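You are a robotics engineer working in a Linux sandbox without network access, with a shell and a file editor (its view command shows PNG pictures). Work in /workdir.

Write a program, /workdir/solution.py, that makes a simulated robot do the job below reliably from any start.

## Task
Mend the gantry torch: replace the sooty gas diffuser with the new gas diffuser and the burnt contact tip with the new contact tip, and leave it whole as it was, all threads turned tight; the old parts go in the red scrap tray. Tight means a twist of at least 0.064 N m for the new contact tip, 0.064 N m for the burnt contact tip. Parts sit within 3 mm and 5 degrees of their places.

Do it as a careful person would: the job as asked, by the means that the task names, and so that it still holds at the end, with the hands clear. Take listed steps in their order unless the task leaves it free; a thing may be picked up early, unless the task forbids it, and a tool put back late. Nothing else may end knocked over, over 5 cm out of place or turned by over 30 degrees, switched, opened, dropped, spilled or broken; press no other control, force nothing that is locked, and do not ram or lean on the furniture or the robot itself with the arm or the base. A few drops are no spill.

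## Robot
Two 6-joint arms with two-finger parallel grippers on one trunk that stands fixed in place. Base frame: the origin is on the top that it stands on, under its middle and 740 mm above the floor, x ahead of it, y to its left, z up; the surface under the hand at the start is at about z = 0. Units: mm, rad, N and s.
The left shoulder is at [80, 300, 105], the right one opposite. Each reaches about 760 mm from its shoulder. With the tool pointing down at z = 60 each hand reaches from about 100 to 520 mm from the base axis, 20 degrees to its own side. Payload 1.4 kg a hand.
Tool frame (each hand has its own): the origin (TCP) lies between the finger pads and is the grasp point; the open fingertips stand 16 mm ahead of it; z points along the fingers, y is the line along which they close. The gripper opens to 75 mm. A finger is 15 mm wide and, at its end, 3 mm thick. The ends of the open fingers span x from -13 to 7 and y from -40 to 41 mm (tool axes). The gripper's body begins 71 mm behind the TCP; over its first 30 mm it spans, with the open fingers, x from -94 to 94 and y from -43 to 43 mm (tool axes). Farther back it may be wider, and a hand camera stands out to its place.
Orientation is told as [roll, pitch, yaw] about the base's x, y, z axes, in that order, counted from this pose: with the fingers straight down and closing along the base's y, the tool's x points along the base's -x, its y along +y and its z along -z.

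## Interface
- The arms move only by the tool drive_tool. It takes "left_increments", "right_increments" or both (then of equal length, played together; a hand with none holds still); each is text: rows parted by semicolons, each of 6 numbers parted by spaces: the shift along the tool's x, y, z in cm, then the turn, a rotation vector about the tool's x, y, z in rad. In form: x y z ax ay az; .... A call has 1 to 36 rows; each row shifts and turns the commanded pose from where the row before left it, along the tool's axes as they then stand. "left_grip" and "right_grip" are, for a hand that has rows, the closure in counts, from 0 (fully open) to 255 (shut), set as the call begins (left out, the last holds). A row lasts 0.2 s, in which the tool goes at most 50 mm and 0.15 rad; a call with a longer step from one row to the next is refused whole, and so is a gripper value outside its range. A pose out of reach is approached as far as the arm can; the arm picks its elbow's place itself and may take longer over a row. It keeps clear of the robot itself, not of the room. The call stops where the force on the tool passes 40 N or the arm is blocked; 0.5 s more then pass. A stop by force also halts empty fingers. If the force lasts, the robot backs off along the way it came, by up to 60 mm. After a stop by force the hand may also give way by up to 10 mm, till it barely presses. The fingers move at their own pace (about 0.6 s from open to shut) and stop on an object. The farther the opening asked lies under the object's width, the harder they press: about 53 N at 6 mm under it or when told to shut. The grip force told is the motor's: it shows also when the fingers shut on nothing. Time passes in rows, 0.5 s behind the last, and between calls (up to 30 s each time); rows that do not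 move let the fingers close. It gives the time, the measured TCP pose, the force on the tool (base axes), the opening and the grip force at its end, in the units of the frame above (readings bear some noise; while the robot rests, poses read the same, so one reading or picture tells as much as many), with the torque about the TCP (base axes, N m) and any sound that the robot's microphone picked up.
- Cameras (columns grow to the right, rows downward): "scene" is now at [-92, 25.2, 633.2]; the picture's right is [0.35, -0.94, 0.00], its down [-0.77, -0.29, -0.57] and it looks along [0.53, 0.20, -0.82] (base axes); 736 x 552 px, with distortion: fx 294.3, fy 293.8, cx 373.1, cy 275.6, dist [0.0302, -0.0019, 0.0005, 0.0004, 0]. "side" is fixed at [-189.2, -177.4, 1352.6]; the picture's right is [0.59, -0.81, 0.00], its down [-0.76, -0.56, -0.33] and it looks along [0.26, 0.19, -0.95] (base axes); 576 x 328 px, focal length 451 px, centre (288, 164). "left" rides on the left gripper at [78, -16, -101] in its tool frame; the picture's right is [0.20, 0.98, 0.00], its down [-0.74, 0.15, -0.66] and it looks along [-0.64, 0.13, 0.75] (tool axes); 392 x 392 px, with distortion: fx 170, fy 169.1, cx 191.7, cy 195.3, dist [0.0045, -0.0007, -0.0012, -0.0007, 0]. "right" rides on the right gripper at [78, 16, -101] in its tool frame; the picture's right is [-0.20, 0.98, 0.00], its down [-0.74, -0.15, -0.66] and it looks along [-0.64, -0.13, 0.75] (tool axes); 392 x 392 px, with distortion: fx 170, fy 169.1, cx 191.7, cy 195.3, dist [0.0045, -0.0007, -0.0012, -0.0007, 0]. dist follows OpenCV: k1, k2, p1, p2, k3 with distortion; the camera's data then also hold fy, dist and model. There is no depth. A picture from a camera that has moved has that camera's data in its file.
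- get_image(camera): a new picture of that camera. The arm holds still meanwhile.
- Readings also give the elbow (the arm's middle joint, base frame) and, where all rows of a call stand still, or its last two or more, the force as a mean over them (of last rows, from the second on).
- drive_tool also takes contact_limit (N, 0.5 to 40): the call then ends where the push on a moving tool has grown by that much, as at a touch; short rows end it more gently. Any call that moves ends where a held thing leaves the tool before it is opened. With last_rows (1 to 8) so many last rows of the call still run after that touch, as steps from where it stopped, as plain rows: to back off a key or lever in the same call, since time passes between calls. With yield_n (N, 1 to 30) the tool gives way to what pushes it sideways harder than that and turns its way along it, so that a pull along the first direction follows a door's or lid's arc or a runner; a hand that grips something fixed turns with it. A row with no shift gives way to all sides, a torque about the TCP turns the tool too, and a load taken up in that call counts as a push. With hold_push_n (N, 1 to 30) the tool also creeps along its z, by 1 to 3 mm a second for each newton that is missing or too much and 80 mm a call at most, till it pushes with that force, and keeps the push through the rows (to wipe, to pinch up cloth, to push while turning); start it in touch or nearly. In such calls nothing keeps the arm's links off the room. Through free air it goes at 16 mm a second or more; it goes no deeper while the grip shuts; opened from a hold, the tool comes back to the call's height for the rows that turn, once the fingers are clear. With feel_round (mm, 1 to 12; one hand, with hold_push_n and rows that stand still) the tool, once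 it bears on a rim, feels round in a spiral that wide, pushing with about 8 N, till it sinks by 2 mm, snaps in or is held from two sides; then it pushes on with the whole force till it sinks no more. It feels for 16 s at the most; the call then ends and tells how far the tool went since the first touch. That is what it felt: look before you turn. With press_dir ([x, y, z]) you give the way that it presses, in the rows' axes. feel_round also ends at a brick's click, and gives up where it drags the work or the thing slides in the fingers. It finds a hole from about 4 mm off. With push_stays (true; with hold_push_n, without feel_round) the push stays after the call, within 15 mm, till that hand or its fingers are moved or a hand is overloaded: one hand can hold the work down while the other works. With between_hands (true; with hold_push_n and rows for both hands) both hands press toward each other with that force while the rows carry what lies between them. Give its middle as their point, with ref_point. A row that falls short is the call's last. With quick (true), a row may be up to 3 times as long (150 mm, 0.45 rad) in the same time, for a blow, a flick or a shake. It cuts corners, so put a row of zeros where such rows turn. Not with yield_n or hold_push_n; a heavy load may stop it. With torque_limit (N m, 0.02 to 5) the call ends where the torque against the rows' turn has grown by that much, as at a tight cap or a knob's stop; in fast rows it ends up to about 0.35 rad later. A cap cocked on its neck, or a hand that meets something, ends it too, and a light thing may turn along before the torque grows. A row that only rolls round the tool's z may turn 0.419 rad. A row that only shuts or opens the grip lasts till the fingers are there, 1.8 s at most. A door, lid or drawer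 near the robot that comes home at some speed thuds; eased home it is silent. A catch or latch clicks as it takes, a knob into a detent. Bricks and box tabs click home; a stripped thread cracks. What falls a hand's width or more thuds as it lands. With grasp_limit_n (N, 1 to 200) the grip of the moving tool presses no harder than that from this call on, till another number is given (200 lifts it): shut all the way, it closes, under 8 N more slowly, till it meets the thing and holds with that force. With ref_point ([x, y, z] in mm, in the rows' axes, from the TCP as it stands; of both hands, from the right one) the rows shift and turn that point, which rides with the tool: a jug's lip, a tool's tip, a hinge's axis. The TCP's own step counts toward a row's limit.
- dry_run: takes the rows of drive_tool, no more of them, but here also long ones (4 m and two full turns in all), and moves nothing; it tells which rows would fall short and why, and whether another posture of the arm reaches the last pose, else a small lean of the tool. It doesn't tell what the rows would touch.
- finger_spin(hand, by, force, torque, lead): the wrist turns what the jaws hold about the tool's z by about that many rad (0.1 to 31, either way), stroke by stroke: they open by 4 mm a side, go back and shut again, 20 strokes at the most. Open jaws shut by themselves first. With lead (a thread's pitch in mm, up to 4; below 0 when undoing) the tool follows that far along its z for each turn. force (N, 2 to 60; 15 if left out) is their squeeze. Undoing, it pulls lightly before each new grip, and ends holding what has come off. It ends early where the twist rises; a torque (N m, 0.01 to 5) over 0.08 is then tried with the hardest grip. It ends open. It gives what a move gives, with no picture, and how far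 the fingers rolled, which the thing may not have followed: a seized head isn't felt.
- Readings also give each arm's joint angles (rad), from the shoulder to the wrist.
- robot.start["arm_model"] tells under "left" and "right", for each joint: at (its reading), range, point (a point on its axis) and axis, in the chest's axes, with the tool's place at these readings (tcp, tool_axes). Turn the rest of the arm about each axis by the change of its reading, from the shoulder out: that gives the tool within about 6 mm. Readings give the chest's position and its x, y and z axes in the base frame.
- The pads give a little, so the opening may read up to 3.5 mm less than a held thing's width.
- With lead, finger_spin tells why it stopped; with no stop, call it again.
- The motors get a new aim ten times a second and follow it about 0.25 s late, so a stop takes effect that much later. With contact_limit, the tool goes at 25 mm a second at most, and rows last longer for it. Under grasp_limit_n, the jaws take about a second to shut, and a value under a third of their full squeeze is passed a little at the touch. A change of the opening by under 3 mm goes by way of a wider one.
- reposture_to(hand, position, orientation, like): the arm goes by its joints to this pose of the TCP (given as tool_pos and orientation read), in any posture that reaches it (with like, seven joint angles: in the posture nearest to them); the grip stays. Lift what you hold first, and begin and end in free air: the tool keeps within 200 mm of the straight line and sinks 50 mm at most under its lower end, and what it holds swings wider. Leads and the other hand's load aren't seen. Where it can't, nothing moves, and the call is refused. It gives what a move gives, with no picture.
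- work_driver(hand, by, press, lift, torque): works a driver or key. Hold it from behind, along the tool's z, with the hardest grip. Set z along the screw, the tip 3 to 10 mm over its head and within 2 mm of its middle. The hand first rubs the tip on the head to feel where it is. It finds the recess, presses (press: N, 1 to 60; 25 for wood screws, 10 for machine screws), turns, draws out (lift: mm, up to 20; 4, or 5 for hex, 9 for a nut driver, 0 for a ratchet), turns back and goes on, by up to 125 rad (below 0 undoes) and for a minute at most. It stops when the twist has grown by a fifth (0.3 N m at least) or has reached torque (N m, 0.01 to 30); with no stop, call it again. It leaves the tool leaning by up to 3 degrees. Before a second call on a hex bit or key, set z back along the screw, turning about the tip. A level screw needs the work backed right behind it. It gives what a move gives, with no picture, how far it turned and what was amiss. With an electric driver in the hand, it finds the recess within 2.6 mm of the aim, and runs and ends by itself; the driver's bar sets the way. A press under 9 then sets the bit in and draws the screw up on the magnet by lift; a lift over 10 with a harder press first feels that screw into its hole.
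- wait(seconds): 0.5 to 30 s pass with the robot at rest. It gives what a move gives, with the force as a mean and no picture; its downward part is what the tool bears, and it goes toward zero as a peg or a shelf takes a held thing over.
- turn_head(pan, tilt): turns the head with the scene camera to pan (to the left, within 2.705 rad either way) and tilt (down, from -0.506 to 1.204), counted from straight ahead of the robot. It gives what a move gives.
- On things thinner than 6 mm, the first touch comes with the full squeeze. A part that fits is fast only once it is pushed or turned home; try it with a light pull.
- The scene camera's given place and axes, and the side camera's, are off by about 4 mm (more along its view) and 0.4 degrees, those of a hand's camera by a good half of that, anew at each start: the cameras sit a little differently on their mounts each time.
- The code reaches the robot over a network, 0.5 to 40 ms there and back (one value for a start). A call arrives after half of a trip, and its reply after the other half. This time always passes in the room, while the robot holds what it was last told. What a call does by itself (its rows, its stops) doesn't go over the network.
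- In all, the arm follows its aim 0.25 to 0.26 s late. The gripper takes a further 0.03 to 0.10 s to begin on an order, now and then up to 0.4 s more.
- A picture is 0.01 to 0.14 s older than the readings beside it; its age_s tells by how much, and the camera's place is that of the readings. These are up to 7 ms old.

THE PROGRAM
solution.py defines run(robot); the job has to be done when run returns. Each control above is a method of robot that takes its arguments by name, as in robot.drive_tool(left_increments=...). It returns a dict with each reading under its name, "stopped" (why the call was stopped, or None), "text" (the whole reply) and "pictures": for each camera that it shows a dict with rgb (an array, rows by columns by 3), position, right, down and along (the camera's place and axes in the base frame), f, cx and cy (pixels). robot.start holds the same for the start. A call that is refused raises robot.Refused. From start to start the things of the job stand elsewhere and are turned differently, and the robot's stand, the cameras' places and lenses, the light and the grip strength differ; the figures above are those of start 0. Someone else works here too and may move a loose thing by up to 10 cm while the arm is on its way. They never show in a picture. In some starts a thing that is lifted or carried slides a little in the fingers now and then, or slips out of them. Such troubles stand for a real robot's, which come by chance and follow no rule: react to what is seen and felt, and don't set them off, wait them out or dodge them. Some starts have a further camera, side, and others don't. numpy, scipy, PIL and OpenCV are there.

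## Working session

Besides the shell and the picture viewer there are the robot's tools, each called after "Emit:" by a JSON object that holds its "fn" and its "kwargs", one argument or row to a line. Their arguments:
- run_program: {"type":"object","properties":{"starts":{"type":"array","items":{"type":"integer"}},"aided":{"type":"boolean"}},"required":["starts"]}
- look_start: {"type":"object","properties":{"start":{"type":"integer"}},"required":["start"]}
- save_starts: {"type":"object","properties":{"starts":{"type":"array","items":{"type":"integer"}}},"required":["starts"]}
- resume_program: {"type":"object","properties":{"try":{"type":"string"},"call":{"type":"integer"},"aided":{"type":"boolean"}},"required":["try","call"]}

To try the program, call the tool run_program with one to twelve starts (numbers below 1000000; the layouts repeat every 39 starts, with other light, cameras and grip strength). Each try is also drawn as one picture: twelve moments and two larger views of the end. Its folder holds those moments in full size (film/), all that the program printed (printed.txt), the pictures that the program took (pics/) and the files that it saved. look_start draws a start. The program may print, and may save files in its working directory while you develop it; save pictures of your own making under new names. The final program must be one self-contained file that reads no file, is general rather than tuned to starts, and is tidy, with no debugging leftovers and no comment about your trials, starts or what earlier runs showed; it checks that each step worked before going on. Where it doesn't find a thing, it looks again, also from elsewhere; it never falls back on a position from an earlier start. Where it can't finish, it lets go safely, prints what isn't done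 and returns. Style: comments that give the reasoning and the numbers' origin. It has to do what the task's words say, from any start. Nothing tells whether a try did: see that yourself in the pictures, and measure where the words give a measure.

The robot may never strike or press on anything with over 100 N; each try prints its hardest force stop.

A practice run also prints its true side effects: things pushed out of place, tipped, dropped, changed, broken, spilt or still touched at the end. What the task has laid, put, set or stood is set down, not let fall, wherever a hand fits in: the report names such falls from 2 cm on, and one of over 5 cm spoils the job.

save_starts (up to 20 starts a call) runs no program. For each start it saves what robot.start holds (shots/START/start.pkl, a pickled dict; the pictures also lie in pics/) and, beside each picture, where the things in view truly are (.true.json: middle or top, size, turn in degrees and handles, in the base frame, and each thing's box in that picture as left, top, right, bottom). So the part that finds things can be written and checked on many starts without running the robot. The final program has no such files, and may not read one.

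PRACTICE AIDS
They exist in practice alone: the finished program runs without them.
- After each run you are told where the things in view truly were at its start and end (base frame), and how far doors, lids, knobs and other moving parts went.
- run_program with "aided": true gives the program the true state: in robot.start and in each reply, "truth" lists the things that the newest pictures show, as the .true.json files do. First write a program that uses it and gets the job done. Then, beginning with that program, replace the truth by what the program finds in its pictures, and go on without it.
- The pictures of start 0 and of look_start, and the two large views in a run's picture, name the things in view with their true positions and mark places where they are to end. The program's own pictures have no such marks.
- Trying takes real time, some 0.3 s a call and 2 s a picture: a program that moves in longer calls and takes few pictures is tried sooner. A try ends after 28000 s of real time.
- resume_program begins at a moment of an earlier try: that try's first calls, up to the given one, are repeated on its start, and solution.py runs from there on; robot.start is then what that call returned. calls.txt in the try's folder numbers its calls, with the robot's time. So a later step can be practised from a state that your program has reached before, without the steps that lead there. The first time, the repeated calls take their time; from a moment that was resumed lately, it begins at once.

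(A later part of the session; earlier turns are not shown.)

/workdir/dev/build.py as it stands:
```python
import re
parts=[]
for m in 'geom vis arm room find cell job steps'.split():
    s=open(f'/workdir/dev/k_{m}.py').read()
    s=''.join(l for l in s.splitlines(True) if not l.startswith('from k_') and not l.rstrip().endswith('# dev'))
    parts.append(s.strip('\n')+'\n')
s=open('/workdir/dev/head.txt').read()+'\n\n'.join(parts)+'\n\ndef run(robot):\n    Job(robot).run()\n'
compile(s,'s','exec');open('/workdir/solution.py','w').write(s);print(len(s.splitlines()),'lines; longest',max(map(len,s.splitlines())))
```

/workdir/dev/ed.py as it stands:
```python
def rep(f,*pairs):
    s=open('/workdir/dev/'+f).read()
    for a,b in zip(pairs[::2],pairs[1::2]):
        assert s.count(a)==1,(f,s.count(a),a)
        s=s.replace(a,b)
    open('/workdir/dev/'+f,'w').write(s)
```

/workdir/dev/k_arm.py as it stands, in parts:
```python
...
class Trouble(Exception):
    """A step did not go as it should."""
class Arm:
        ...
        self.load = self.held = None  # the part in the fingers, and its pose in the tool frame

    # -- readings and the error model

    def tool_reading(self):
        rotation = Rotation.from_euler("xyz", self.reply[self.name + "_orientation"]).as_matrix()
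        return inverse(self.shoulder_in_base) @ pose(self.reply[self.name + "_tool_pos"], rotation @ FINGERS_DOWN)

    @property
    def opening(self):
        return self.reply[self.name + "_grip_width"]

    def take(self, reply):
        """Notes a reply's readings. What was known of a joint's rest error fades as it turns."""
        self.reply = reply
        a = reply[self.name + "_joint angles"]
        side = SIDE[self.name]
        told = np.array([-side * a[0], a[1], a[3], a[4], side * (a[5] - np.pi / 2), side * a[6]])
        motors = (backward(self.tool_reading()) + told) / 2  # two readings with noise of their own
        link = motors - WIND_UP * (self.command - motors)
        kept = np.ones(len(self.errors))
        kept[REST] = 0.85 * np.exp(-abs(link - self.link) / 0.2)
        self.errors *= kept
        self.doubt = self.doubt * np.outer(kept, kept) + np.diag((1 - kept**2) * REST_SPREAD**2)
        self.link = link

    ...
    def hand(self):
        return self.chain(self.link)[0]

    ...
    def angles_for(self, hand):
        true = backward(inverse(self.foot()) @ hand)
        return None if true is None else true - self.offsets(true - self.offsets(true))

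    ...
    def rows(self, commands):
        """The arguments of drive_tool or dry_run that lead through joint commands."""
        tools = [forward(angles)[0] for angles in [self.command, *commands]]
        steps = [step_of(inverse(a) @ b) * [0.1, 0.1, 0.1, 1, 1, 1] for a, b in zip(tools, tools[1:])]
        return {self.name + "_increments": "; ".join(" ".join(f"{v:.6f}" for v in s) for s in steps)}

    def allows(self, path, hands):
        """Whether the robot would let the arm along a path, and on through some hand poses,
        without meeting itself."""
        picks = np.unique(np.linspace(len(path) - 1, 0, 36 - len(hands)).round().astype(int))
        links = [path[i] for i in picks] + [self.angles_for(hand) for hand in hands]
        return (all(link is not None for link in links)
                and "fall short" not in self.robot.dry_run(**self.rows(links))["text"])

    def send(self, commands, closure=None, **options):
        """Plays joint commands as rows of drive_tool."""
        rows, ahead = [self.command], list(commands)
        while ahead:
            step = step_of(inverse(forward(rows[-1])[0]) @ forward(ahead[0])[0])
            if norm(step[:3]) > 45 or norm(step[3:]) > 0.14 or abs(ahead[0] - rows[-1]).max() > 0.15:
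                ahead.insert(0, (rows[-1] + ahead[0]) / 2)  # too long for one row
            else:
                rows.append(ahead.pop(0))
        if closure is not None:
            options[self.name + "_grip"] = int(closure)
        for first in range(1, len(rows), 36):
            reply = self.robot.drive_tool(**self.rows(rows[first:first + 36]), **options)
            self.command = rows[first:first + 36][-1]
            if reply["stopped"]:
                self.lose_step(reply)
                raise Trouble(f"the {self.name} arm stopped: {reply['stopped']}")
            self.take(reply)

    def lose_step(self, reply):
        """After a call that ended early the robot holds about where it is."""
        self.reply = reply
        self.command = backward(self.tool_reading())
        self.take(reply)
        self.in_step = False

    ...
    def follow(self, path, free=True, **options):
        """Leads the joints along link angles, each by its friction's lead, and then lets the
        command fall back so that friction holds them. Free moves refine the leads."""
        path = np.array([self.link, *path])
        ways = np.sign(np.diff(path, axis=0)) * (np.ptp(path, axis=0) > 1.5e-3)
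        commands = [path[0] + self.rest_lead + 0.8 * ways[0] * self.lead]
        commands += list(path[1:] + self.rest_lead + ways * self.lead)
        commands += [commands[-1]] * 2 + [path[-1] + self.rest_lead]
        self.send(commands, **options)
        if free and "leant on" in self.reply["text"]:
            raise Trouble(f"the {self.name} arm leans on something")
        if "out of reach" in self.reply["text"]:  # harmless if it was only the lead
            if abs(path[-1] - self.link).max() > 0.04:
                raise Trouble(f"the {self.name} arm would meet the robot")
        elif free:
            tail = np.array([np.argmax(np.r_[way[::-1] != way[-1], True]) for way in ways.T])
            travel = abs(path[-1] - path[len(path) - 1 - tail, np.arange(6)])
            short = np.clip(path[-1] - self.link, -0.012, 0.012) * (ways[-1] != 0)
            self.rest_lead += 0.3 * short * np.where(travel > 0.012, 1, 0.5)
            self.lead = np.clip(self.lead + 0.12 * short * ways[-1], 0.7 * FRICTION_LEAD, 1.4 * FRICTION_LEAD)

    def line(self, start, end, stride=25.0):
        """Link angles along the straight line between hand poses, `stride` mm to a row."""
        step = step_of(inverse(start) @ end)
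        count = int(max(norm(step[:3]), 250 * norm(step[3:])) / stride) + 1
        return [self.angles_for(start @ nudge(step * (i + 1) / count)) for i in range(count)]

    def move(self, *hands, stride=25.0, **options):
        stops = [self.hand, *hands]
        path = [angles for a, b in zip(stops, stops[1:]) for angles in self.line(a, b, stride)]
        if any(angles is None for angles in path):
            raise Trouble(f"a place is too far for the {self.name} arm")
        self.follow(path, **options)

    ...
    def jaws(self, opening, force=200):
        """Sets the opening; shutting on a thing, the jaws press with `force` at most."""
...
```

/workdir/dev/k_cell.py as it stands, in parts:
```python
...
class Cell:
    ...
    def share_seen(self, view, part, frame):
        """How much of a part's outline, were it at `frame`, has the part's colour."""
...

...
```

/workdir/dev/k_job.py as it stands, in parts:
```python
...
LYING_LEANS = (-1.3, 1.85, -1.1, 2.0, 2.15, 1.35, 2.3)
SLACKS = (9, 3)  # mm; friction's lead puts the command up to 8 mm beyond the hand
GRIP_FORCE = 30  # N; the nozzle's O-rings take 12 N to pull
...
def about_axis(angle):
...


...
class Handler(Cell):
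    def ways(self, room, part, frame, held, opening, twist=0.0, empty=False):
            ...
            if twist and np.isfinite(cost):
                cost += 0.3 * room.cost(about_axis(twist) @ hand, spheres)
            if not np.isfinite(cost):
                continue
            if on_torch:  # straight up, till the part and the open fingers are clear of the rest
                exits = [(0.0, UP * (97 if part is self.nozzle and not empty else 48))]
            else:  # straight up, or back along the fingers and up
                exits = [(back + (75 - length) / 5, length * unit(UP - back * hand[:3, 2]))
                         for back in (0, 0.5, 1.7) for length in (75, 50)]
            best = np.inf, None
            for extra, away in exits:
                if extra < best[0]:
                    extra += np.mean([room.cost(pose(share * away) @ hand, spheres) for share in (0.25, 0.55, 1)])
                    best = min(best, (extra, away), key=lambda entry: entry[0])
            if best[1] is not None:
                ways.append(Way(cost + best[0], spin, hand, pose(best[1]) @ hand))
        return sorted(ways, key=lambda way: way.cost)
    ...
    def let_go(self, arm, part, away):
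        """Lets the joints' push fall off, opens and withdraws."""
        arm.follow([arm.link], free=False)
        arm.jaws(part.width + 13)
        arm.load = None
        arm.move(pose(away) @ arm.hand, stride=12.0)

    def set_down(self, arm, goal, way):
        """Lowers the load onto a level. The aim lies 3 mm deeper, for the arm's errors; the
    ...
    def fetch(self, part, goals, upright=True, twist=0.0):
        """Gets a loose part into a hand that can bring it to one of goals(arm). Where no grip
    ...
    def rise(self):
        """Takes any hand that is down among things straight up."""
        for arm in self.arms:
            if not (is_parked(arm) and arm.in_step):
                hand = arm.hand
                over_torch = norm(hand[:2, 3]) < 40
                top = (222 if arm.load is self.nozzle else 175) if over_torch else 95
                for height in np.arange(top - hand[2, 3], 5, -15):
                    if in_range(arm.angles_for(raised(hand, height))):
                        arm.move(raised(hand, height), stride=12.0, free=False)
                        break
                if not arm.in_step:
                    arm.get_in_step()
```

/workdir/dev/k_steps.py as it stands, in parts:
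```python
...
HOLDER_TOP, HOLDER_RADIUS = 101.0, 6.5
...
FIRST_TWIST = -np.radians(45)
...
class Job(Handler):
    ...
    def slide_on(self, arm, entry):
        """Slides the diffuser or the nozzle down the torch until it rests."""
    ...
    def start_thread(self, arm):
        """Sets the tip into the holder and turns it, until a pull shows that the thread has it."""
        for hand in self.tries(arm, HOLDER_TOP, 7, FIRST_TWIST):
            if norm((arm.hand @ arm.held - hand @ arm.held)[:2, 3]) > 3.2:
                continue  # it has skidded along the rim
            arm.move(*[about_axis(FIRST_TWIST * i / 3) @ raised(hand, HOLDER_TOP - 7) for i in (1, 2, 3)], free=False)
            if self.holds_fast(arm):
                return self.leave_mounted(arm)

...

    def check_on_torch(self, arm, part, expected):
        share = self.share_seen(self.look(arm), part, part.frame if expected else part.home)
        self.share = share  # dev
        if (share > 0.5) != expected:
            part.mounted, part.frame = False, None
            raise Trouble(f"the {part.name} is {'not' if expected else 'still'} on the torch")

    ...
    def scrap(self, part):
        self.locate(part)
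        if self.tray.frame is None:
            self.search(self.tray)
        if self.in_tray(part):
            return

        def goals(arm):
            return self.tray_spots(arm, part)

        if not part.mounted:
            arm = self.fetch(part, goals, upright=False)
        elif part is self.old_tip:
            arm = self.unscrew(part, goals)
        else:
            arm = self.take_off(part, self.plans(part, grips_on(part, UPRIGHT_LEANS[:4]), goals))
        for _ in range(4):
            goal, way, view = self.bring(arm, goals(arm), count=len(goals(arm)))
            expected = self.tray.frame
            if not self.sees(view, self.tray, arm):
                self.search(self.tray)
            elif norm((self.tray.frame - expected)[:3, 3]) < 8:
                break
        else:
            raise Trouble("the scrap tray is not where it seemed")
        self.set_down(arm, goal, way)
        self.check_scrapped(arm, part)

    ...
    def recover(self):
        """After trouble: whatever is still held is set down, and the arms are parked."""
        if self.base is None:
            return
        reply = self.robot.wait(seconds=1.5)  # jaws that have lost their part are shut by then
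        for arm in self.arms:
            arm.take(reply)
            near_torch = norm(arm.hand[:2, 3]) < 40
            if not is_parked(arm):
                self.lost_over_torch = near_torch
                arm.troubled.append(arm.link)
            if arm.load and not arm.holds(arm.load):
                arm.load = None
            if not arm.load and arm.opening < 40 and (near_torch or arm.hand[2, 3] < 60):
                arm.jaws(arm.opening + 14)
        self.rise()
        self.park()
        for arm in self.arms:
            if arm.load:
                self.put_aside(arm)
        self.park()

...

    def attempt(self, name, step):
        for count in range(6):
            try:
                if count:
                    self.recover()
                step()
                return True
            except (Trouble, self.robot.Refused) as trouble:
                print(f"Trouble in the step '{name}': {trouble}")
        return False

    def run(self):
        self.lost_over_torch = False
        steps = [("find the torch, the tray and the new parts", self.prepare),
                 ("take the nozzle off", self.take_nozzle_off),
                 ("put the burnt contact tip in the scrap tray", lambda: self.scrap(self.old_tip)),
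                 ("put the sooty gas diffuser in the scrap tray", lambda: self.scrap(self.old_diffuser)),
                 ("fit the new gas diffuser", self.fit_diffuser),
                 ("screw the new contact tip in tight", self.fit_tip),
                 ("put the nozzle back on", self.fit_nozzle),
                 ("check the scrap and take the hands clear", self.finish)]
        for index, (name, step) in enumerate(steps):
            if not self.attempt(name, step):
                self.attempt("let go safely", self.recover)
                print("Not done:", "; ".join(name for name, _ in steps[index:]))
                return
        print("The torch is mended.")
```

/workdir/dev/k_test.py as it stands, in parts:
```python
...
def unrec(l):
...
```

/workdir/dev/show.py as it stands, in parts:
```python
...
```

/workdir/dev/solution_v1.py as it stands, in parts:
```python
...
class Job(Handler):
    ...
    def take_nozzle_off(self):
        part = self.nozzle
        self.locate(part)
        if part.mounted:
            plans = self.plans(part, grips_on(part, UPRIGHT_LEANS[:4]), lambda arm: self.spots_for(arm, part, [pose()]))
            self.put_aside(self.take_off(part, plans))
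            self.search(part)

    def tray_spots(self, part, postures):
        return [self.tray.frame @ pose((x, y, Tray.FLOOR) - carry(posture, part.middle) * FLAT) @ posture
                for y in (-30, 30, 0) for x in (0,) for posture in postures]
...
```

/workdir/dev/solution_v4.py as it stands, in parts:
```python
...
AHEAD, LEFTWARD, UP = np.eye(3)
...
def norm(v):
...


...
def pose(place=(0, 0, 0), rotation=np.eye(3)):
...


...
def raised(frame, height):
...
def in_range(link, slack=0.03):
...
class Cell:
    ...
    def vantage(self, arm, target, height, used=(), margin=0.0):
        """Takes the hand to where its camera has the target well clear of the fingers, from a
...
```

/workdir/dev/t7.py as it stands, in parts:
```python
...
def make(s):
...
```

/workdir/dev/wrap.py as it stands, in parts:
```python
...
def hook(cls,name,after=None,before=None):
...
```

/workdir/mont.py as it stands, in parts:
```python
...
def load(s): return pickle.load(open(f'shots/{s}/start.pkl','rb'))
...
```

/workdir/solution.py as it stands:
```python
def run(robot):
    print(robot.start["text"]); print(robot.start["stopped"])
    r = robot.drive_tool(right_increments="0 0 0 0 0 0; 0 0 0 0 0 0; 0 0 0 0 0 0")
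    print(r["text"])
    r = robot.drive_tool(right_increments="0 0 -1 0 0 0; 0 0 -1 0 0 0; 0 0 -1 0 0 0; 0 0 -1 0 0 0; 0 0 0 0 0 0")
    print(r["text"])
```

```bash
cd /workdir && cp dev/solution_v4.py solution.py; cd /workdir/runs/054_start203 && awk '/fit_tip ====/{f=1} f' log.txt | grep -v "sees scrap\|sees tip rack\|sees burnt\|sees sooty\|sees nozzle" | cut -c1-220 | head -130
```

```text
 286  633 fit_tip ========
 289  640 sees new contact tip [  73.4 -210.6    5.5] lying-10 fit0.90 err [-0.6  0.4 -0.5]
 289  640 survey #35
 292  647 approach new contact tip cost40 op29 arc0 r [  75.7 -209.7   66.1] h-10 l0.22 o29.1
 293  647 sight_torch #36 False r [  75.7 -209.7   66.1] h-10 l0.22 o29.1 sd2.0
 293  647 sees new contact tip [  73.4 -212.5    5.5] lying-10 fit0.90 err [-0.6 -1.5 -0.5]
 295  650 sight_torch #37 False r [  73.6 -211.5   47.1] h-10 l0.22 o29.1 sd2.0
 295  650 sees new contact tip [  73.9 -212.1    5.5] lying-10 fit0.90 err [-0.1 -1.1 -0.5]
 298  657 shut_on r [  73.3 -212.6   19.5] h-9 l0.23 o12.3 F[-1.1 -0.8  0.8]
 299  659 lift r [  75.5 -211.2   66.7] h-9 l0.23 o12.3
 303  669 sight_torch #38 False r [  0.1 -14.3 157.7] h89 l1.33 o12.3 sd2.5 load err [2.2 3.6 3.1]
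 303  669 measure_load [-0.4 -0.4 -0.4  0.2 -0.1 -0. ] 49 -> err [2.7 3.2 2.6]
 303  669 bring r [  0.1 -14.3 157.7] h89 l1.33 o12.3 goal [ 0.  0. 94.]
 305  672 sight_torch #39 True r [ -4.8 -14.5 126.8] h90 l1.34 o12.3 sd0.6 load err [-0.4  3.   1.7]
 310  680 foot_height [  0.1   3.5 100.3] F[-1.1 -1.   1. ]
 310  680 foot_height [  0.2   4.7 100.8] F[-1.1 -1.   1. ]
 319  695 foot_height [  1.6   3.1 100.7] F[2.2 4.  0.6]
 319  695 foot_height [  1.7   3.6 100.9] F[2.2 4.  0.6]
 328  709 TROUBLE INJECTED in fit_tip>start_thread>tries>settle
 328  709 settle [-1.8 -1.2  4.2] [-1.5 -1.3  4.2] [-1.8 -1.1  4.2] [-1.9 -0.7  4.1] [-1.6 -1.3  4.3] [-1.1 -1.5  4.5] [-0.6 -1.8  4.5] [-0.6 -2.1  4.3]
 328  709 recover ========
 330  713    !! drive_tool [] stopped in row 9 (right hand): the held thing left the tool; the commanded pose is now the measured one
 330  713 TROUBLE the right arm stopped: stopped in row 9 (right hand): the held thing left the tool; the commanded pose is now the measured one
 330  713 recover ========
 335  723 fit_tip ========
 335  723 search new contact tip
 336  723 sees new contact tip [69.7  1.4 22.5] up fit0.71 err [ 69.7   1.4 -98.5]
 336  723 survey #40
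 340  738 approach new contact tip cost8 op29 arc0 l [ 66.6   2.4 107. ] h-45 l0.29 o29.2
 341  738 sight_torch #41 True l [ 66.2   2.1 107. ] h-45 l0.29 o29.2 sd0.2
 341  738 sees new contact tip NO (true [  0.   0. 121.])
 341  738 TROUBLE the new contact tip is no longer there
 341  738 recover ========
 345  750 fit_tip ========
 345  750 search new contact tip
 346  750 sees new contact tip NO (true [  0.   0. 121.])
 346  750 survey #42
 349  759 sight_torch #43 True l [-49.5  47.6 175.7] h-45 l0.33 o29.2 sd0.2
 349  759 sees new contact tip NO (true [  0.   0. 121.])
 352  765 sight_torch #44 True l [ 11.7  50.1 175. ] h-104 l0.45 o29.2 sd0.2
 352  765 sees new contact tip NO (true [  0.   0. 121.])
 357  778 sight_torch #45 True r [-48.8 -49.3 177.8] h44 l0.33 o13.8 sd0.3
 357  778 sees new contact tip NO (true [  0.   0. 121.])
 360  784 sight_torch #46 True r [ 13.9 -47.3 143.1] h103 l0.34 o13.8 sd0.3
 360  784 sees new contact tip NO (true [  0.   0. 121.])
 365  797 sight_torch #47 True r [ -44.9 -188.4  173.5] h31 l0.32 o13.8 sd0.4
 365  797 sees new contact tip NO (true [  0.   0. 121.])
 370  810 sight_torch #48 True r [-150.3 -145.7  177.9] h61 l0.34 o13.8 sd0.5
 370  810 sees new contact tip NO (true [  0.   0. 121.])
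 372  817 TROUBLE INJECTED in fit_tip>locate>search>park
 372  817 recover ========
 373  819 fit_tip ========
 373  819 search new contact tip
 374  819 sees new contact tip NO (true [  0.   0. 121.])
 374  819 survey #49
 377  828 sight_torch #50 True l [-51.3  49.9 174.8] h-44 l0.31 o29.2 sd0.2
 377  828 sees new contact tip NO (true [  0.   0. 121.])
 380  834 sight_torch #51 True l [ 13.4  50.4 175.6] h-104 l0.45 o29.2 sd0.2
 380  834 sees new contact tip NO (true [  0.   0. 121.])
 385  847 sight_torch #52 True r [-50.8 -48.  174.2] h45 l0.32 o13.8 sd0.3
 385  847 sees new contact tip NO (true [  0.   0. 121.])
 388  853 sight_torch #53 True r [ 10.1 -42.5 141.4] h104 l0.33 o13.8 sd0.3
 388  853 sees new contact tip NO (true [  0.   0. 121.])
 393  866 sight_torch #54 True r [ -42.4 -187.2  173.3] h30 l0.31 o13.8 sd0.4
 393  866 sees new contact tip NO (true [  0.   0. 121.])
 398  879 sight_torch #55 True r [-152.3 -146.   175.4] h61 l0.32 o13.8 sd0.4
 398  879 sees new contact tip NO (true [  0.   0. 121.])
 403  892 sight_torch #56 False r [  99.4 -172.9  174.4] h15 l0.32 o13.8 sd1.0
 403  892 sees new contact tip NO (true [  0.   0. 121.])
 408  902 sight_torch #57 True l [-44.  179.1 177.5] h-29 l0.33 o29.2 sd0.2
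 408  902 sees new contact tip NO (true [  0.   0. 121.])
 413  916 sight_torch #58 True l [-152.1  132.6  175.3] h-60 l0.32 o29.2 sd0.3
 413  916 sees new contact tip NO (true [  0.   0. 121.])
 418  930 sight_torch #59 True l [ 96.8 143.4 170.7] h0 l0.31 o29.2 sd0.4
 418  930 sees new contact tip NO (true [  0.   0. 121.])
 423  939 sight_torch #60 False r [ -49.1 -369.3  175.4] h-15 l0.32 o13.8 sd1.6
 423  939 sees new contact tip NO (true [  0.   0. 121.])
 428  946 sight_torch #61 False r [-133.4 -403.6  142. ] h-45 l0.32 o13.8 sd2.1
 428  946 sees new contact tip NO (true [  0.   0. 121.])
 433  952 sight_torch #62 False r [ 104.1 -365.9  175. ] h-14 l0.32 o13.8 sd1.5
 433  952 sees new contact tip NO (true [  0.   0. 121.])
 438  958 sight_torch #63 False l [-53.8 354.1 177.6] h15 l0.32 o29.2 sd1.3
 438  958 sees new contact tip NO (true [  0.   0. 121.])
 443  965 sight_torch #64 False l [-136.1  388.3  140.2] h45 l0.32 o29.2 sd1.7
 443  965 sees new contact tip NO (true [  0.   0. 121.])
 448  972 sight_torch #65 False l [ 99.6 354.7 175. ] h14 l0.32 o29.2 sd1.1
 448  972 sees new contact tip NO (true [  0.   0. 121.])
 450  975 TROUBLE the new contact tip is not to be found
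 450  975 recover ========
 451  977 fit_tip ========
 451  977 search new contact tip
 452  977 sees new contact tip [69.9  1.4 22.5] up fit0.72 err [ 69.9   1.4 -98.5]
 452  977 survey #66
 455  988 approach new contact tip cost9 op29 arc0 r [ 61.9   6.5 104. ] h46 l0.29 o28.9
 456  988 sight_torch #67 True r [ 60.8   6.8 103.2] h46 l0.29 o28.9 sd0.2
 456  988 sees new contact tip NO (true [  0.   0. 121.])
 456  988 TROUBLE the new contact tip is no longer there
 456  988 recover ========
 459  997 TROUBLE INJECTED in recover>park
 459  997 recover ========
 460  999 recover ========
 461 1001 rest_lead right [-18.  -18.6 -17.4  -3.5  -5.8  -6. ] [ 7.4 11.   1.8  8.4 20.1  3. ]
 461 1001 rest_lead left [-10.8  -8.4 -18.   -6.2  -4.5  -3.6] [ 3.1 11.   0.1 13.4  5.6  5.6]
```

```bash
cd /workdir/runs/054_start199 && awk '/fit_tip ====/{f=1} f' log.txt | grep -v "sees scrap\|sees tip rack\|sees burnt\|sees sooty\|sees nozzle" | cut -c1-220 | head -40; cat /workdir/dev/k_room.py
```

```text
 267  597 fit_tip ========
 270  602 sees new contact tip [-110.     8.4    5.5] lying-149 fit0.87 err [ 1.  -0.6 -0.5]
 270  602 survey #35
 273  621 approach new contact tip cost14 op29 arc0 r [-110.1    5.9   93. ] h29 l0.48 o29.5
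 274  621 sight_torch #36 True r [-110.3    6.3   93.2] h29 l0.48 o29.5 sd0.3
 274  621 sees new contact tip [-110.2    8.3    5.5] lying-149 fit0.94 err [ 0.8 -0.7 -0.5]
 276  624 sight_torch #37 True r [-110.     8.8   46.2] h29 l0.47 o29.5 sd0.3
 276  624 sees new contact tip [-110.1    8.3    5.5] lying-149 fit0.92 err [ 0.9 -0.7 -0.5]
 280  632 shut_on r [-112.5    5.9   18.3] h29 l0.47 o12.1 F[-0.5  2.1  0.6]
 281  635 lift r [-113.3    3.5   93.2] h30 l0.47 o12.1
 284  639 sight_torch #38 False r [  16.9 -108.7   91.7] h-30 l0.46 o12.1 sd0.8 load err [-0.3  0.8 -0.1]
 284  639 measure_load [-0.2 -0.1 -1.1 -0.1  0.1 -0. ] 41 -> err [ 0.6  0.2 -0.2]
 284  639 bring r [  16.9 -108.7   91.7] h-30 l0.46 o12.1 goal [  39.8 -122.1    5.5]
 286  645 let_go r [  14.9 -109.5   18.3] h-30 l0.46 o12.1 foot [  38.  -123.1    5.1] F[0.3 0.2 3.5]
 294  665 approach new contact tip cost12 op29 arc0 r [  15.5 -109.8   90.1] h150 l0.53 o28.8
 295  665 sight_torch #39 True r [  15.6 -109.8   90.4] h150 l0.53 o28.8 sd0.3
 295  665 sees new contact tip [  17.5 -109.5    5.5] lying150 fit0.98 err [-0.5  0.5 -0.5]
 297  667 sight_torch #40 True r [  13.1 -106.3   46.1] h150 l0.52 o28.8 sd0.3
 297  667 sees new contact tip NO (true [ -69. -134.    6.])
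 297  667 TROUBLE the new contact tip is no longer there
 297  667 recover ========
 302  681 fit_tip ========
 302  681 search new contact tip
 303  681 sees new contact tip [ -69.2 -133.6    5.5] lying150 fit0.82 err [-0.2  0.4 -0.5]
 303  681 survey #41
 306  700 approach new contact tip cost11 op29 arc0 r [ -70.1 -131.7   92.9] h-29 l0.27 o28.8
 307  700 sight_torch #42 True r [ -69.8 -132.2   93.1] h-29 l0.28 o28.8 sd0.3
 307  700 sees new contact tip [ -69.  -134.     5.5] lying150 fit0.94 err [-0.   0.  -0.5]
 309  702 sight_torch #43 False r [ -69.4 -134.9   47.8] h-30 l0.27 o28.8 sd0.6
 309  702 sees new contact tip [ -69.6 -135.4    5.5] lying150 fit0.96 err [-0.6 -1.4 -0.5]
 314  712 shut_on r [ -68.2 -134.8   19.1] h-30 l0.27 o12.3 F[ 0.5  0.3 -0.1]
 315  715 lift r [ -67.6 -135.1   93.1] h-30 l0.27 o12.3
 318  723 sight_torch #44 True r [-128.4   12.5   95.9] h118 l0.26 o12.3 sd0.2 load err [ 0.2  0.6 -0.8]
 318  723 measure_load [-0. -0. -1.  0.  0.  0.] 42 -> err [-0.3  1.5 -0.8]
 318  723 bring r [-128.4   12.5   95.9] h118 l0.26 o12.3 goal [-140.4   34.2    5.5]
 320  728 let_go r [-129.    11.8   18.9] h120 l0.26 o12.3 foot [-140.3   31.1    5. ] F[-0.5  0.9  3.6]
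 328  749 approach new contact tip cost10 op29 arc0 r [-126.1    7.2   91.4] h-59 l0.52 o28.9
 329  749 sight_torch #45 True r [-126.     7.6   91.8] h-59 l0.52 o28.9 sd0.2
 329  749 sees new contact tip [-129.     9.6    5.5] lying-59 fit0.96 err [ 0.  -1.4 -0.5]
 331  752 sight_torch #46 True r [-129.5    5.6   44.6] h-59 l0.52 o28.9 sd0.3
from k_arm import *

# ---------------------------------------------------------------------------
# Room to move: the hand as spheres, everything else as solids
# ---------------------------------------------------------------------------


class Solid:
    """A prism along its frame's z whose section is a rectangle grown by a radius.
    `berth` is how far the hand would like to stay from it."""

    def __init__(self, frame, low, high, half=(0, 0), radius=0.0, berth=12.0):
        self.frame, self.low, self.high = frame, low, high
        self.half, self.radius, self.berth = np.array(half, float), radius, berth

    def spans(self, place):
        return (abs(carry(inverse(self.frame), place)[:2]) < self.half).all()

    def outline(self):
        """Points on the surface, whose hull is the solid."""
        ring = circle((0, 0, 0), 1, 16)[0] @ turn(UP * 0.01)
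        ring = ring * self.radius + np.sign(ring) * [*self.half, 0]
        heights = np.linspace(self.low, self.high, int((self.high - self.low) / 40) + 2)
        return carry(self.frame, (ring + heights[:, None, None] * UP).reshape(-1, 3))


BENCH = Solid(pose(), -50, 0, (2000, 2000), berth=0)
PLATE = Solid(pose((0, 65, 0)), 0, PLATE_TOP, (45, 105), berth=2)
BLACK_NECK = [Solid(along((0, 0, 27), LEFTWARD), 0, 80, radius=12),  # its level run
              Solid(pose(), 23, 50, radius=12.5),  # elbow
              Solid(pose(), 50, 65, radius=14)]  # collar
TORCH = [*BLACK_NECK,
         Solid(pose((0, 102, 0)), 0, 46, (25, 23)),  # clamp
         Solid(along((0, 0, 27), LEFTWARD), 124, 165, radius=17),  # hose nut
         Solid(pose(), 65, 79, radius=11),  # the nozzle's seat
         Solid(pose(), 79, 101, radius=6.5)]  # the tip's holder


def robot_solids(base):
    """The head's post and the arms' columns, each with its foot. The robot itself refuses
    to bring a hand within some 30 mm of them."""
    return [Solid(base, 0, 30, radius=54, berth=20), Solid(base, 0, 150, radius=34, berth=35),
            Solid(base @ along((0, 0, 130), unit(np.array([-0.55, 0, 1]))), 0, 320, radius=30, berth=35),
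            *(Solid(base @ pose((60, y, 0)), 0, 150, radius=52, berth=35) for y in (300, -300)),
            *(Solid(base @ pose((60, y, 0)), 0, 6, (40, 104), berth=4) for y in (300, -300))]


def arm_solids(arm):
    """Upper arm, forearm and hand of an arm at rest."""
    hand, points, _ = arm.chain(arm.link)
    limbs = [Solid(along(a, unit(b - a)), -35, norm(b - a) + 35, radius=56, berth=30)
             for a, b in zip(points[1:3], points[2:4])]
    return limbs + [Solid(hand, -260, 16, (80, 50), 22, berth=35)]


def finger_spheres():
    """One finger, from its outline: x, distance out from the pad's face, z, radius."""
    spheres = []
    for z in 14, 9, 3, -4, -12, -22, -34, -48, -62, -76:
        radius = np.interp(z, [-62, -45, -25, -15, 15], [32, 25, 13, 8, 2.5]) / 2
        back = np.interp(z, [-62, -26, -3, 15], [-70, -37, -21, -5.5]) + radius
        count = int((6 - radius - back) / max(1.3 * radius, 4)) + 2
        spheres += [(x, radius, z, radius) for x in np.linspace(back, 6 - radius, count)]
    return np.array(spheres)


FINGER = finger_spheres()
BODY = np.array([(x, y, -88, 26) for x in (-76, -46, -16) for y in (-26, 0, 26)]
                + [(-44, 0, -125, 40), (-44, 0, -166, 45), (-56, 0, -205, 58)], float)


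def hand_spheres(name, opening):
    """Spheres (x, y, z, radius) round the fingers, the body and the camera on its stalk."""
    finger = FINGER + [0, opening / 2, 0, 0]
    camera = [(82, -16 * SIDE[name], -108, 28), (45, -12 * SIDE[name], -113, 14), (20, -8 * SIDE[name], -117, 14)]
    return np.vstack([finger, finger * [1, -1, 1, 1], BODY, camera])


# The joints' ranges, less what friction makes the command lead; the elbow stays a little bent.
LOWEST = np.array([-2.4, -1.4, 0.55, -1.46, -1.44, -1.99])
HIGHEST = np.array([2.4, 1.9, 2.9, 1.47, 1.44, 1.99])
# Out of the head camera's view of the bench and of the other arm's way, yet inside the
# bench's edge, where a wall may stand.
PARKED = {name: backward(hand_at(turn(UP * 0.6 * side) @ [195, 0, 110], 0.6 * side, 0.3))
          for name, side in SIDE.items()}


def in_range(link, slack=0.03):
    return link is not None and (link > LOWEST - slack).all() and (link < HIGHEST + slack).all()


def is_parked(arm):
    return abs(arm.link - PARKED[arm.name]).max() < 0.06


class Room:
    """The solids round an arm, for judging its postures and finding ways between them."""

    def __init__(self, arm, solids):
        self.arm = arm
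        self.into = np.array([inverse(solid.frame) for solid in solids])
        self.sizes = np.array([[*s.half, s.radius, s.low, s.high] for s in solids]).T[..., None]
        self.berth = np.array([solid.berth for solid in solids])

    def gaps(self, spheres):
        """Each solid's distance from the nearest of some spheres (x, y, z, radius)."""
        x, y, z = np.moveaxis(self.into[:, :3, :3] @ spheres[:, :3].T + self.into[:, :3, 3:], 1, 0)
        half_x, half_y, radius, low, high = self.sizes
        x, y, end = abs(x) - half_x, abs(y) - half_y, np.maximum(low - z, z - high)
        side = np.hypot(np.maximum(x, 0), np.maximum(y, 0)) + np.minimum(np.maximum(x, y), 0) - radius
        distance = np.hypot(np.maximum(side, 0), np.maximum(end, 0)) + np.minimum(np.maximum(side, end), 0)
        return (distance - spheres[:, 3]).min(1)

    def gaps_at(self, link, spheres):
        """The same for the arm in a posture, with spheres that are given in its tool frame."""
        hand, points, axes = self.arm.chain(link)
        motor = points[4] + 75 * axes[4]  # that of the wrist's side swing juts out along its axis
        limbs = np.c_[[points[2], (points[2] + points[3]) / 2, points[3], motor], [55, 45, 45, 42]]
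        return self.gaps(np.vstack([np.c_[carry(hand, spheres[:, :3]), spheres[:, 3]], limbs]))

    def cost(self, hand, spheres, margin=0.0):
        """How awkward a hand pose is: near solids, near the wrist's limits, far stretched or
        folded, or like one that has led to trouble."""
        link = self.arm.angles_for(hand)
        if not in_range(link, 0.03 if self.arm.load else 0):  # a part is never held just as planned
            return np.inf
        gaps = self.gaps_at(link, spheres) - margin
        if gaps.min() < -0.5:
            return np.inf
        return (np.sum(np.maximum(self.berth - gaps, 0) ** 2 / (self.berth + 1)) + link[4] ** 2
                + 0.5 * link[5] ** 2 + 300 * max(link[3] - 1.32, 0) ** 2 + 8 * max(1.2 - link[2], 0) ** 2
                + 40 * max(link[2] - 2.45, 0) ** 2 + 8 * sum(abs(link - other).max() < 0.2 for other in self.arm.troubled))

    def hides(self, place, hand):
        """Whether a solid stands between a place and the camera of a hand."""
        sight = unit(self.arm.camera_on(hand)[:3, 3] - place)
        return self.gaps(np.c_[place + np.arange(20, 120, 5)[:, None] * sight, np.full(20, 5)]).min() < 0

    def shows_plate(self, hand):
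        """Whether a hand's camera sees enough of the plate to measure the arm's errors. Its
        picture reaches 1.15 times the depth to each side, and the plate is 210 mm long."""
        x, y, depth = carry(inverse(self.arm.camera_on(hand)), PLATE.frame[:3, 3])
        return max(abs(x), abs(y)) < 1.5 * depth

    def aloft(self, link, radius):
        """A posture with the same swing and roll that has the hand well above the torch."""
        high = backward(hand_at((radius, 0, 130), 0, 0.45))
        return np.array([link[0], *high[1:5], link[5]])

    def route(self, goal, spheres, margin=0.0):
        """Link angles from the present posture to another: straight if there is room, else
        level with the higher end, else aloft. Nothing is passed nearer than need be."""
        start = self.arm.link
        ends = np.minimum(self.gaps_at(start, spheres), self.gaps_at(goal, spheres))
        wanted = np.minimum(np.maximum(0.6 * self.berth, 18) + 0.6 * margin, ends) - 1
        hands = [self.arm.chain(link)[0] for link in (start, goal)]
        top = max(hand[2, 3] for hand in hands)
        stops = [[]] + [[self.arm.angles_for(raised(hand, top + more - hand[2, 3])) for hand in hands]
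                        for more in (0, 25, 60)]
        stops += [vias for radius in (250, 200, 320) for vias in (
            [self.aloft(goal, radius)], [self.aloft(start, radius)],
            [self.aloft(start, radius), self.aloft(goal, radius)])]
        best = -np.inf, None
        for vias in stops:
            if not all(map(in_range, vias)):
                continue
            corners = [start, *vias, goal]
            # Checked every 0.02 rad, some 8 mm of the hand; a row makes three such steps.
            path = np.vstack([np.linspace(a, b, 3 * int(abs(b - a).max() / 0.06) + 4)[1:]
                              for a, b in zip(corners, corners[1:]) if abs(b - a).max() > 1e-3 or b is goal])
            gaps = np.min([self.gaps_at(link, spheres) for link in path], 0)
            if (gaps >= wanted).all():
                return path[2::3]
            if (gaps >= np.minimum(8, ends - 3)).all():
                best = max(best, ((gaps - wanted).min(), path[2::3]), key=lambda entry: entry[0])
        return best[1]
```

```bash
cd /workdir/dev && cat > e.py <<'EOF'
import ed
ed.rep('k_arm.py',
'''            self.command = rows[first:first + 36][-1]
            if reply["stopped"]:
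                self.lose_step(reply)
                raise Trouble(f"the {self.name} arm stopped: {reply['stopped']}")
            self.take(reply)
''','''            if reply["stopped"]:
                self.lose_step(reply)
                raise Trouble(f"the {self.name} arm stopped: {reply['stopped']}")
            if "out of reach" in reply["text"]:  # a row that falls short ends the call too
                self.lose_step(reply)
                if abs(rows[-1] - self.link).max() > 0.04:  # more than friction's lead is missing
                    raise Trouble(f"the {self.name} arm would meet the robot")
                return
            self.command = rows[first:first + 36][-1]
            self.take(reply)
''',
'''        if "out of reach" in self.reply["text"]:  # harmless if it was only the lead
            if abs(path[-1] - self.link).max() > 0.04:
                raise Trouble(f"the {self.name} arm would meet the robot")
        elif free:
''','''        if free:
''',
'''    def take(self, reply):''','''    @property
    def squeezes(self):
        return self.reply[self.name + "_grip_force"] > 3  # open jaws read 0.1 N

    def take(self, reply):''')
ed.rep('k_job.py',
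'''        arm.follow([arm.link], free=False)
        arm.jaws(part.width + 13)
        arm.load = None
''','''        arm.load = None
        arm.follow([arm.link], free=False)
        arm.jaws(part.width + 13)
''',
'''        """Takes any hand that is down among things straight up."""''',
'''        """Takes any hand that is down among things straight up; where the robot's own body is in
        the way of that, back along the fingers and up."""''',
'''                for height in np.arange(top - hand[2, 3], 5, -15):
                    if in_range(arm.angles_for(raised(hand, height))):
                        arm.move(raised(hand, height), stride=12.0, free=False)
                        break
''','''                ways = [UP - back * hand[:3, 2] for back in BACKINGS[:1 if over_torch else None]]
                for height, way in product(np.arange(top - hand[2, 3], 5, -15), ways):
                    path = arm.line(hand, pose(way * height / way[2]) @ hand, stride=12.0)
                    if in_range(path[-1]) and arm.allows(path, []):
                        arm.follow(path, free=False)
                        break
''',
'''for back in (0, 0.5, 1.7) for length in (75, 50)]''','''for back in BACKINGS for length in (75, 50)]''',
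'''SLACKS = (9, 3)''','''BACKINGS = (0, 0.5, 1.7)  # ways off the bench: so far back along the fingers for each step straight up
SLACKS = (9, 3)''')
ed.rep('k_steps.py',
'''            if norm((arm.hand @ arm.held - hand @ arm.held)[:2, 3]) > 3.2:
                continue  # it has skidded along the rim
            arm.move(*[about_axis(FIRST_TWIST * i / 3) @ raised(hand, HOLDER_TOP - 7) for i in (1, 2, 3)], free=False)
''','''            if norm((arm.hand @ arm.held - hand @ arm.held)[:2, 3]) < 3.2:  # else it has skidded on the rim
                arm.move(*[about_axis(FIRST_TWIST * i / 3) @ raised(hand, HOLDER_TOP - 7) for i in (1, 2, 3)], free=False)
''',
'''        if not part.mounted:
            arm = self.fetch(part, lambda arm: [part.home])
            self.slide_on(arm, HOLDER_TOP)
            self.check_on_torch(arm, part, True)
''','''        if part.mounted:
            arm = self.face_torch()
        else:
            arm = self.fetch(part, lambda arm: [part.home])
            self.slide_on(arm, HOLDER_TOP)
        self.check_on_torch(arm, part, True)
''',
'''    def check_on_torch(self''','''    def face_torch(self):
        for arm in self.arms:
            if self.vantage(arm, np.zeros(3), 175, margin=5):
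                return arm
        raise Trouble("no hand gets a view of the torch")

    def check_on_torch(self''',
'''                self.lost_over_torch = near_torch
''','''                self.lost_over_torch |= near_torch
''',
'''            if not arm.load and arm.opening < 40 and (near_torch or arm.hand[2, 3] < 60):
                arm.jaws(arm.opening + 14)
''','''            if arm.squeezes and not arm.load and (near_torch or arm.hand[2, 3] < self.nozzle.length):
                arm.jaws(arm.opening + 12)
''',
'''    def attempt(self, name, step):
''','''    def attempt(self, name, step):
        self.lost_over_torch = False  # whether a missing part may have stayed on the torch
''',
'''    def run(self):
        self.lost_over_torch = False
''','''    def run(self):
''')
EOF
python3 e.py && python3 build.py && python3 -c "import ast;ast.parse(open('../solution.py').read())" && cp ../solution.py /tmp/v5_candidate.py; cp solution_v4.py ../solution.py; sed -n 140,205p k_arm.py; grep -h "check_on_torch\|check_scrapped" ../runs/05[0-4]*/log.txt | awk '{print $3,$4}' | sort | uniq -c | sort -k2,2 -k3,3n | awk '{printf "%s %s x%s; ", $2,$3,$1}' | cut -c1-2500
```

```text
2237 lines; longest 126
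    # -- moving

    def rows(self, commands):
        """The arguments of drive_tool or dry_run that lead through joint commands."""
        tools = [forward(angles)[0] for angles in [self.command, *commands]]
        steps = [step_of(inverse(a) @ b) * [0.1, 0.1, 0.1, 1, 1, 1] for a, b in zip(tools, tools[1:])]
        return {self.name + "_increments": "; ".join(" ".join(f"{v:.6f}" for v in s) for s in steps)}

    def allows(self, path, hands):
        """Whether the robot would let the arm along a path, and on through some hand poses,
        without meeting itself."""
        picks = np.unique(np.linspace(len(path) - 1, 0, 36 - len(hands)).round().astype(int))
        links = [path[i] for i in picks] + [self.angles_for(hand) for hand in hands]
        return (all(link is not None for link in links)
                and "fall short" not in self.robot.dry_run(**self.rows(links))["text"])

    def send(self, commands, closure=None, **options):
        """Plays joint commands as rows of drive_tool."""
        rows, ahead = [self.command], list(commands)
        while ahead:
            step = step_of(inverse(forward(rows[-1])[0]) @ forward(ahead[0])[0])
            if norm(step[:3]) > 45 or norm(step[3:]) > 0.14 or abs(ahead[0] - rows[-1]).max() > 0.15:
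                ahead.insert(0, (rows[-1] + ahead[0]) / 2)  # too long for one row
            else:
                rows.append(ahead.pop(0))
        if closure is not None:
            options[self.name + "_grip"] = int(closure)
        for first in range(1, len(rows), 36):
            reply = self.robot.drive_tool(**self.rows(rows[first:first + 36]), **options)
            if reply["stopped"]:
                self.lose_step(reply)
                raise Trouble(f"the {self.name} arm stopped: {reply['stopped']}")
            if "out of reach" in reply["text"]:  # a row that falls short ends the call too
                self.lose_step(reply)
                if abs(rows[-1] - self.link).max() > 0.04:  # more than friction's lead is missing
                    raise Trouble(f"the {self.name} arm would meet the robot")
                return
            self.command = rows[first:first + 36][-1]
            self.take(reply)

    def lose_step(self, reply):
        """After a call that ended early the robot holds about where it is."""
        self.reply = reply
        self.command = backward(self.tool_reading())
        self.take(reply)
        self.in_step = False

    def get_in_step(self):
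        """Rows only shift the command; this sets it outright. For free air."""
        tool = self.shoulder_in_base @ forward(self.link)[0]
        self.in_step = True
        try:
            reply = self.robot.reposture_to(
                hand=self.name, position=list(tool[:3, 3]),
                orientation=list(Rotation.from_matrix(tool[:3, :3] @ FINGERS_DOWN).as_euler("xyz")))
        except self.robot.Refused:
            return  # what is left of the difference is learnt as the lead at rest
        self.command = self.link
        self.take(reply)

    def follow(self, path, free=True, **options):
        """Leads the joints along link angles, each by its friction's lead, and then lets the
        command fall back so that friction holds them. Free moves refine the leads."""
        path = np.array([self.link, *path])
        ways = np.sign(np.diff(path, axis=0)) * (np.ptp(path, axis=0) > 1.5e-3)
        commands = [path[0] + self.rest_lead + 0.8 * ways[0] * self.lead]
check_on_torch 0.65 x1; check_on_torch 0.67 x5; check_on_torch 0.68 x5; check_on_torch 0.69 x6; check_on_torch 0.70 x8; check_on_torch 0.71 x7; check_on_torch 0.72 x4; check_on_torch 0.76 x2; check_on_torch 0.78 x1; check_on_torch 0.83 x1; check_on_torch 0.84 x1; check_on_torch 0.92 x2; check_on_torch 0.93 x3; check_on_torch 0.94 x10; check_on_torch 0.95 x11; check_on_torch 0.96 x11; check_on_torch 0.97 x4; check_scrapped 0.55 x1; check_scrapped 0.57 x1; check_scrapped 0.58 x2; check_scrapped 0.59 x1; check_scrapped 0.61 x1; check_scrapped 0.62 x2; check_scrapped 0.64 x1; check_scrapped 0.68 x1; check_scrapped 0.70 x1; check_scrapped 0.71 x1; check_scrapped 0.72 x3; check_scrapped 0.73 x3; check_scrapped 0.74 x5; check_scrapped 0.75 x3; check_scrapped 0.76 x9; check_scrapped 0.77 x8; check_scrapped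 0.78 x3; check_scrapped 0.79 x5; check_scrapped 0.80 x6; check_scrapped 0.81 x2; check_scrapped 0.82 x2; check_scrapped 0.83 x3; check_scrapped 0.84 x1; check_scrapped 0.85 x1; check_scrapped 0.86 x3; check_scrapped 0.87 x1; check_scrapped 0.96 x1; check_scrapped 0.97 x2; check_scrapped 0.99 x1; check_scrapped 1.02 x1; check_scrapped 1.05 x1; check_scrapped 1.06 x1; check_scrapped 1.07 x1; check_scrapped 1.12 x1; check_scrapped 1.13 x1; check_scrapped 1.14 x1; check_scrapped 1.15 x1; check_scrapped 1.21 x1; check_scrapped 1.22 x1; check_scrapped 1.24 x1; check_scrapped 1.30 x1; check_scrapped 1.35 x1; 
```

```bash
cd /workdir/dev && cat > t33.py <<'EOF'
from t29 import *
L=load('054_start203');j=make(8)
for i in 43,44,45,46,50,51,52,53:
    v=unrec(L[i]);print(i,v.eye.round(),'diffuser %.2f %.2f'%(j.share_seen(v,j.new_diffuser,j.new_diffuser.home),j.share_seen(v,j.new_diffuser,raised(j.new_diffuser.home,3))),'tip %.2f'%j.share_seen(v,j.new_tip,raised(j.new_tip.home,3)))
EOF
python3 t33.py; ls -la L7.pkl; ls /workdir/shots | head -50 | tr '\n' ' '; python3 v.py r54_203 43:0,0,100,140 44:0,0,100,140 46:0,0,100,140
```

```text
0 1 10 11 12 13 14 15 16 17 18 19 2 20 21 22 23 24 25 26 27 28 29 3 30 31 32 33 34 35 36 37 38 4 5 6 7 8 9 Traceback (most recent call last):
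  File "/workdir/dev/t33.py", line 2, in <module>
    L=load('054_start203');j=make(8)
  File "/workdir/dev/show.py", line 11, in load
    def load(run): return pickle.load(open(f'/workdir/runs/{run}/rec.pkl','rb'))
                                      ~~~~^^^^^^^^^^^^^^^^^^^^^^^^^^^^^^^^^^^^^
FileNotFoundError: [Errno 2] No such file or directory: '/workdir/runs/054_start203/rec.pkl'
ls: cannot access 'L7.pkl': No such file or directory
Traceback (most recent call last):
  File "/workdir/dev/v.py", line 11, in <module>
    if a[0]=='r':L=load(runs(a[1:]));continue
                   ~~~~^^^^^^^^^^^^^
  File "/workdir/dev/show.py", line 11, in load
    def load(run): return pickle.load(open(f'/workdir/runs/{run}/rec.pkl','rb'))
                                      ~~~~^^^^^^^^^^^^^^^^^^^^^^^^^^^^^^^^^^^^^
FileNotFoundError: [Errno 2] No such file or directory: '/workdir/runs/054_start203/rec.pkl'
```

View /workdir/pics/s.png

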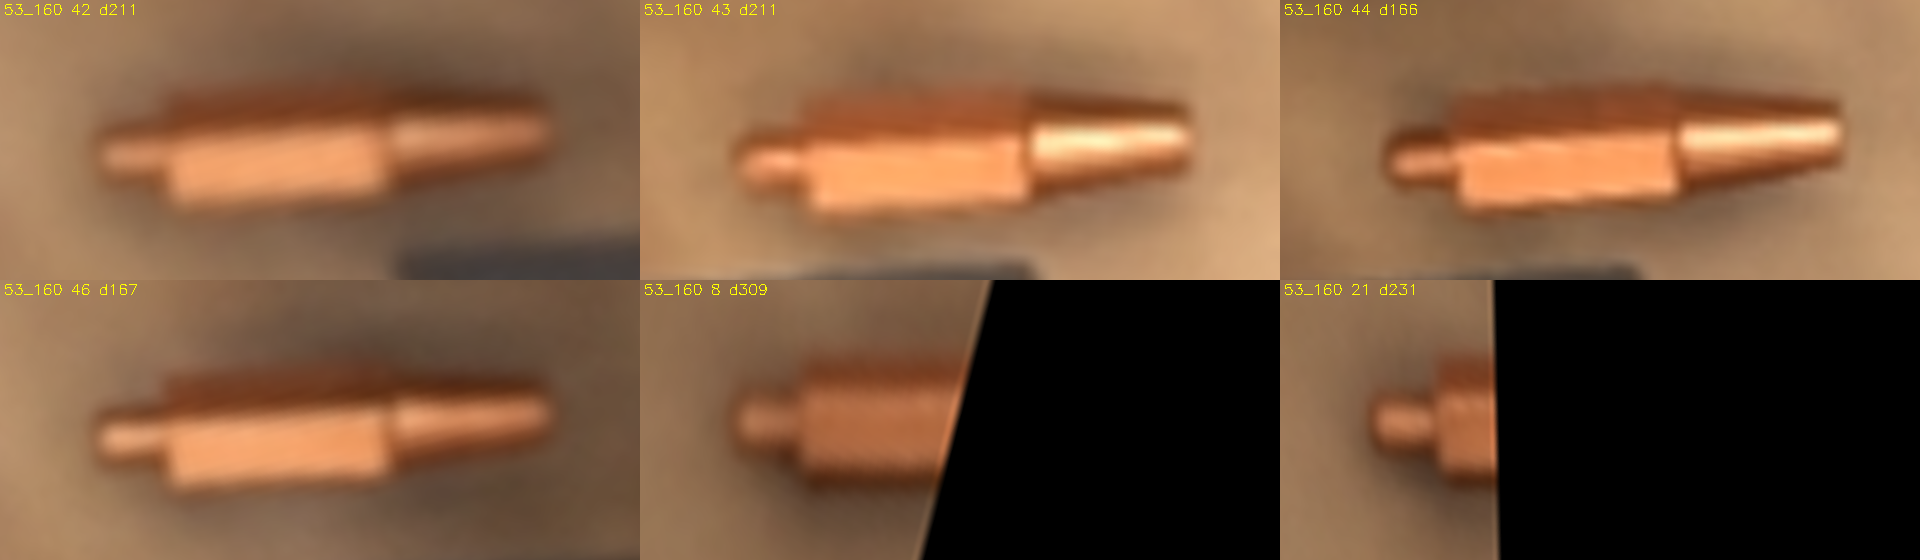

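```bash
cd /workdir/dev && cat > probe_sites.py <<'EOF'
# development only: interrupts the job at chosen places, to exercise the recovery
from wrap import *
import wrap
def run(robot):
    sites=['take_nozzle_off>put_aside>set_down>let_go','fit_diffuser>fetch>pick_up>move','fit_diffuser>slide_on>leave_mounted>let_go','fit_nozzle>slide_on>leave_mounted>let_go']
    f=Arm.follow;seen={}
    def follow(a,*x,**k):
        f(a,*x,**k)
        s='>'.join([s.name for s in traceback.extract_stack()[:-1] if 'k_' in s.filename][2:]);seen[s]=seen.get(s,0)+1
        if s in sites and seen[s]==1+s.endswith('pick_up>move'):raise Trouble('INJECTED in '+s)
    Arm.follow=follow
    h=Job.holds_fast;once=[]
    def holds_fast(j,a):
        r=h(j,a)
        if r and a.load is j.new_tip and not once:once.append(1);raise Trouble('INJECTED with the tip in the thread')
        return r
    Job.holds_fast=holds_fast
    c=Job.check_on_torch;twice=[]
    def check(j,a,p,e):
        c(j,a,p,e)
        if p is j.new_diffuser and not twice:
            twice.append(1);p.mounted,p.frame=False,None;raise Trouble('INJECTED: diffuser forgotten')
    Job.check_on_torch=check
    hook(Cell,'share_seen',lambda j,r,v,p,f:'%s %.2f'%(p.name,r) if f[2,3]>50 and not any(a.load for a in j.arms) else None)
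    wrap.run(robot)
EOF
printf "import sys\nsys.path.insert(0,'/workdir/dev')\nfrom probe_sites import run\n" > ../solution.py
```

```text
(no output)
```

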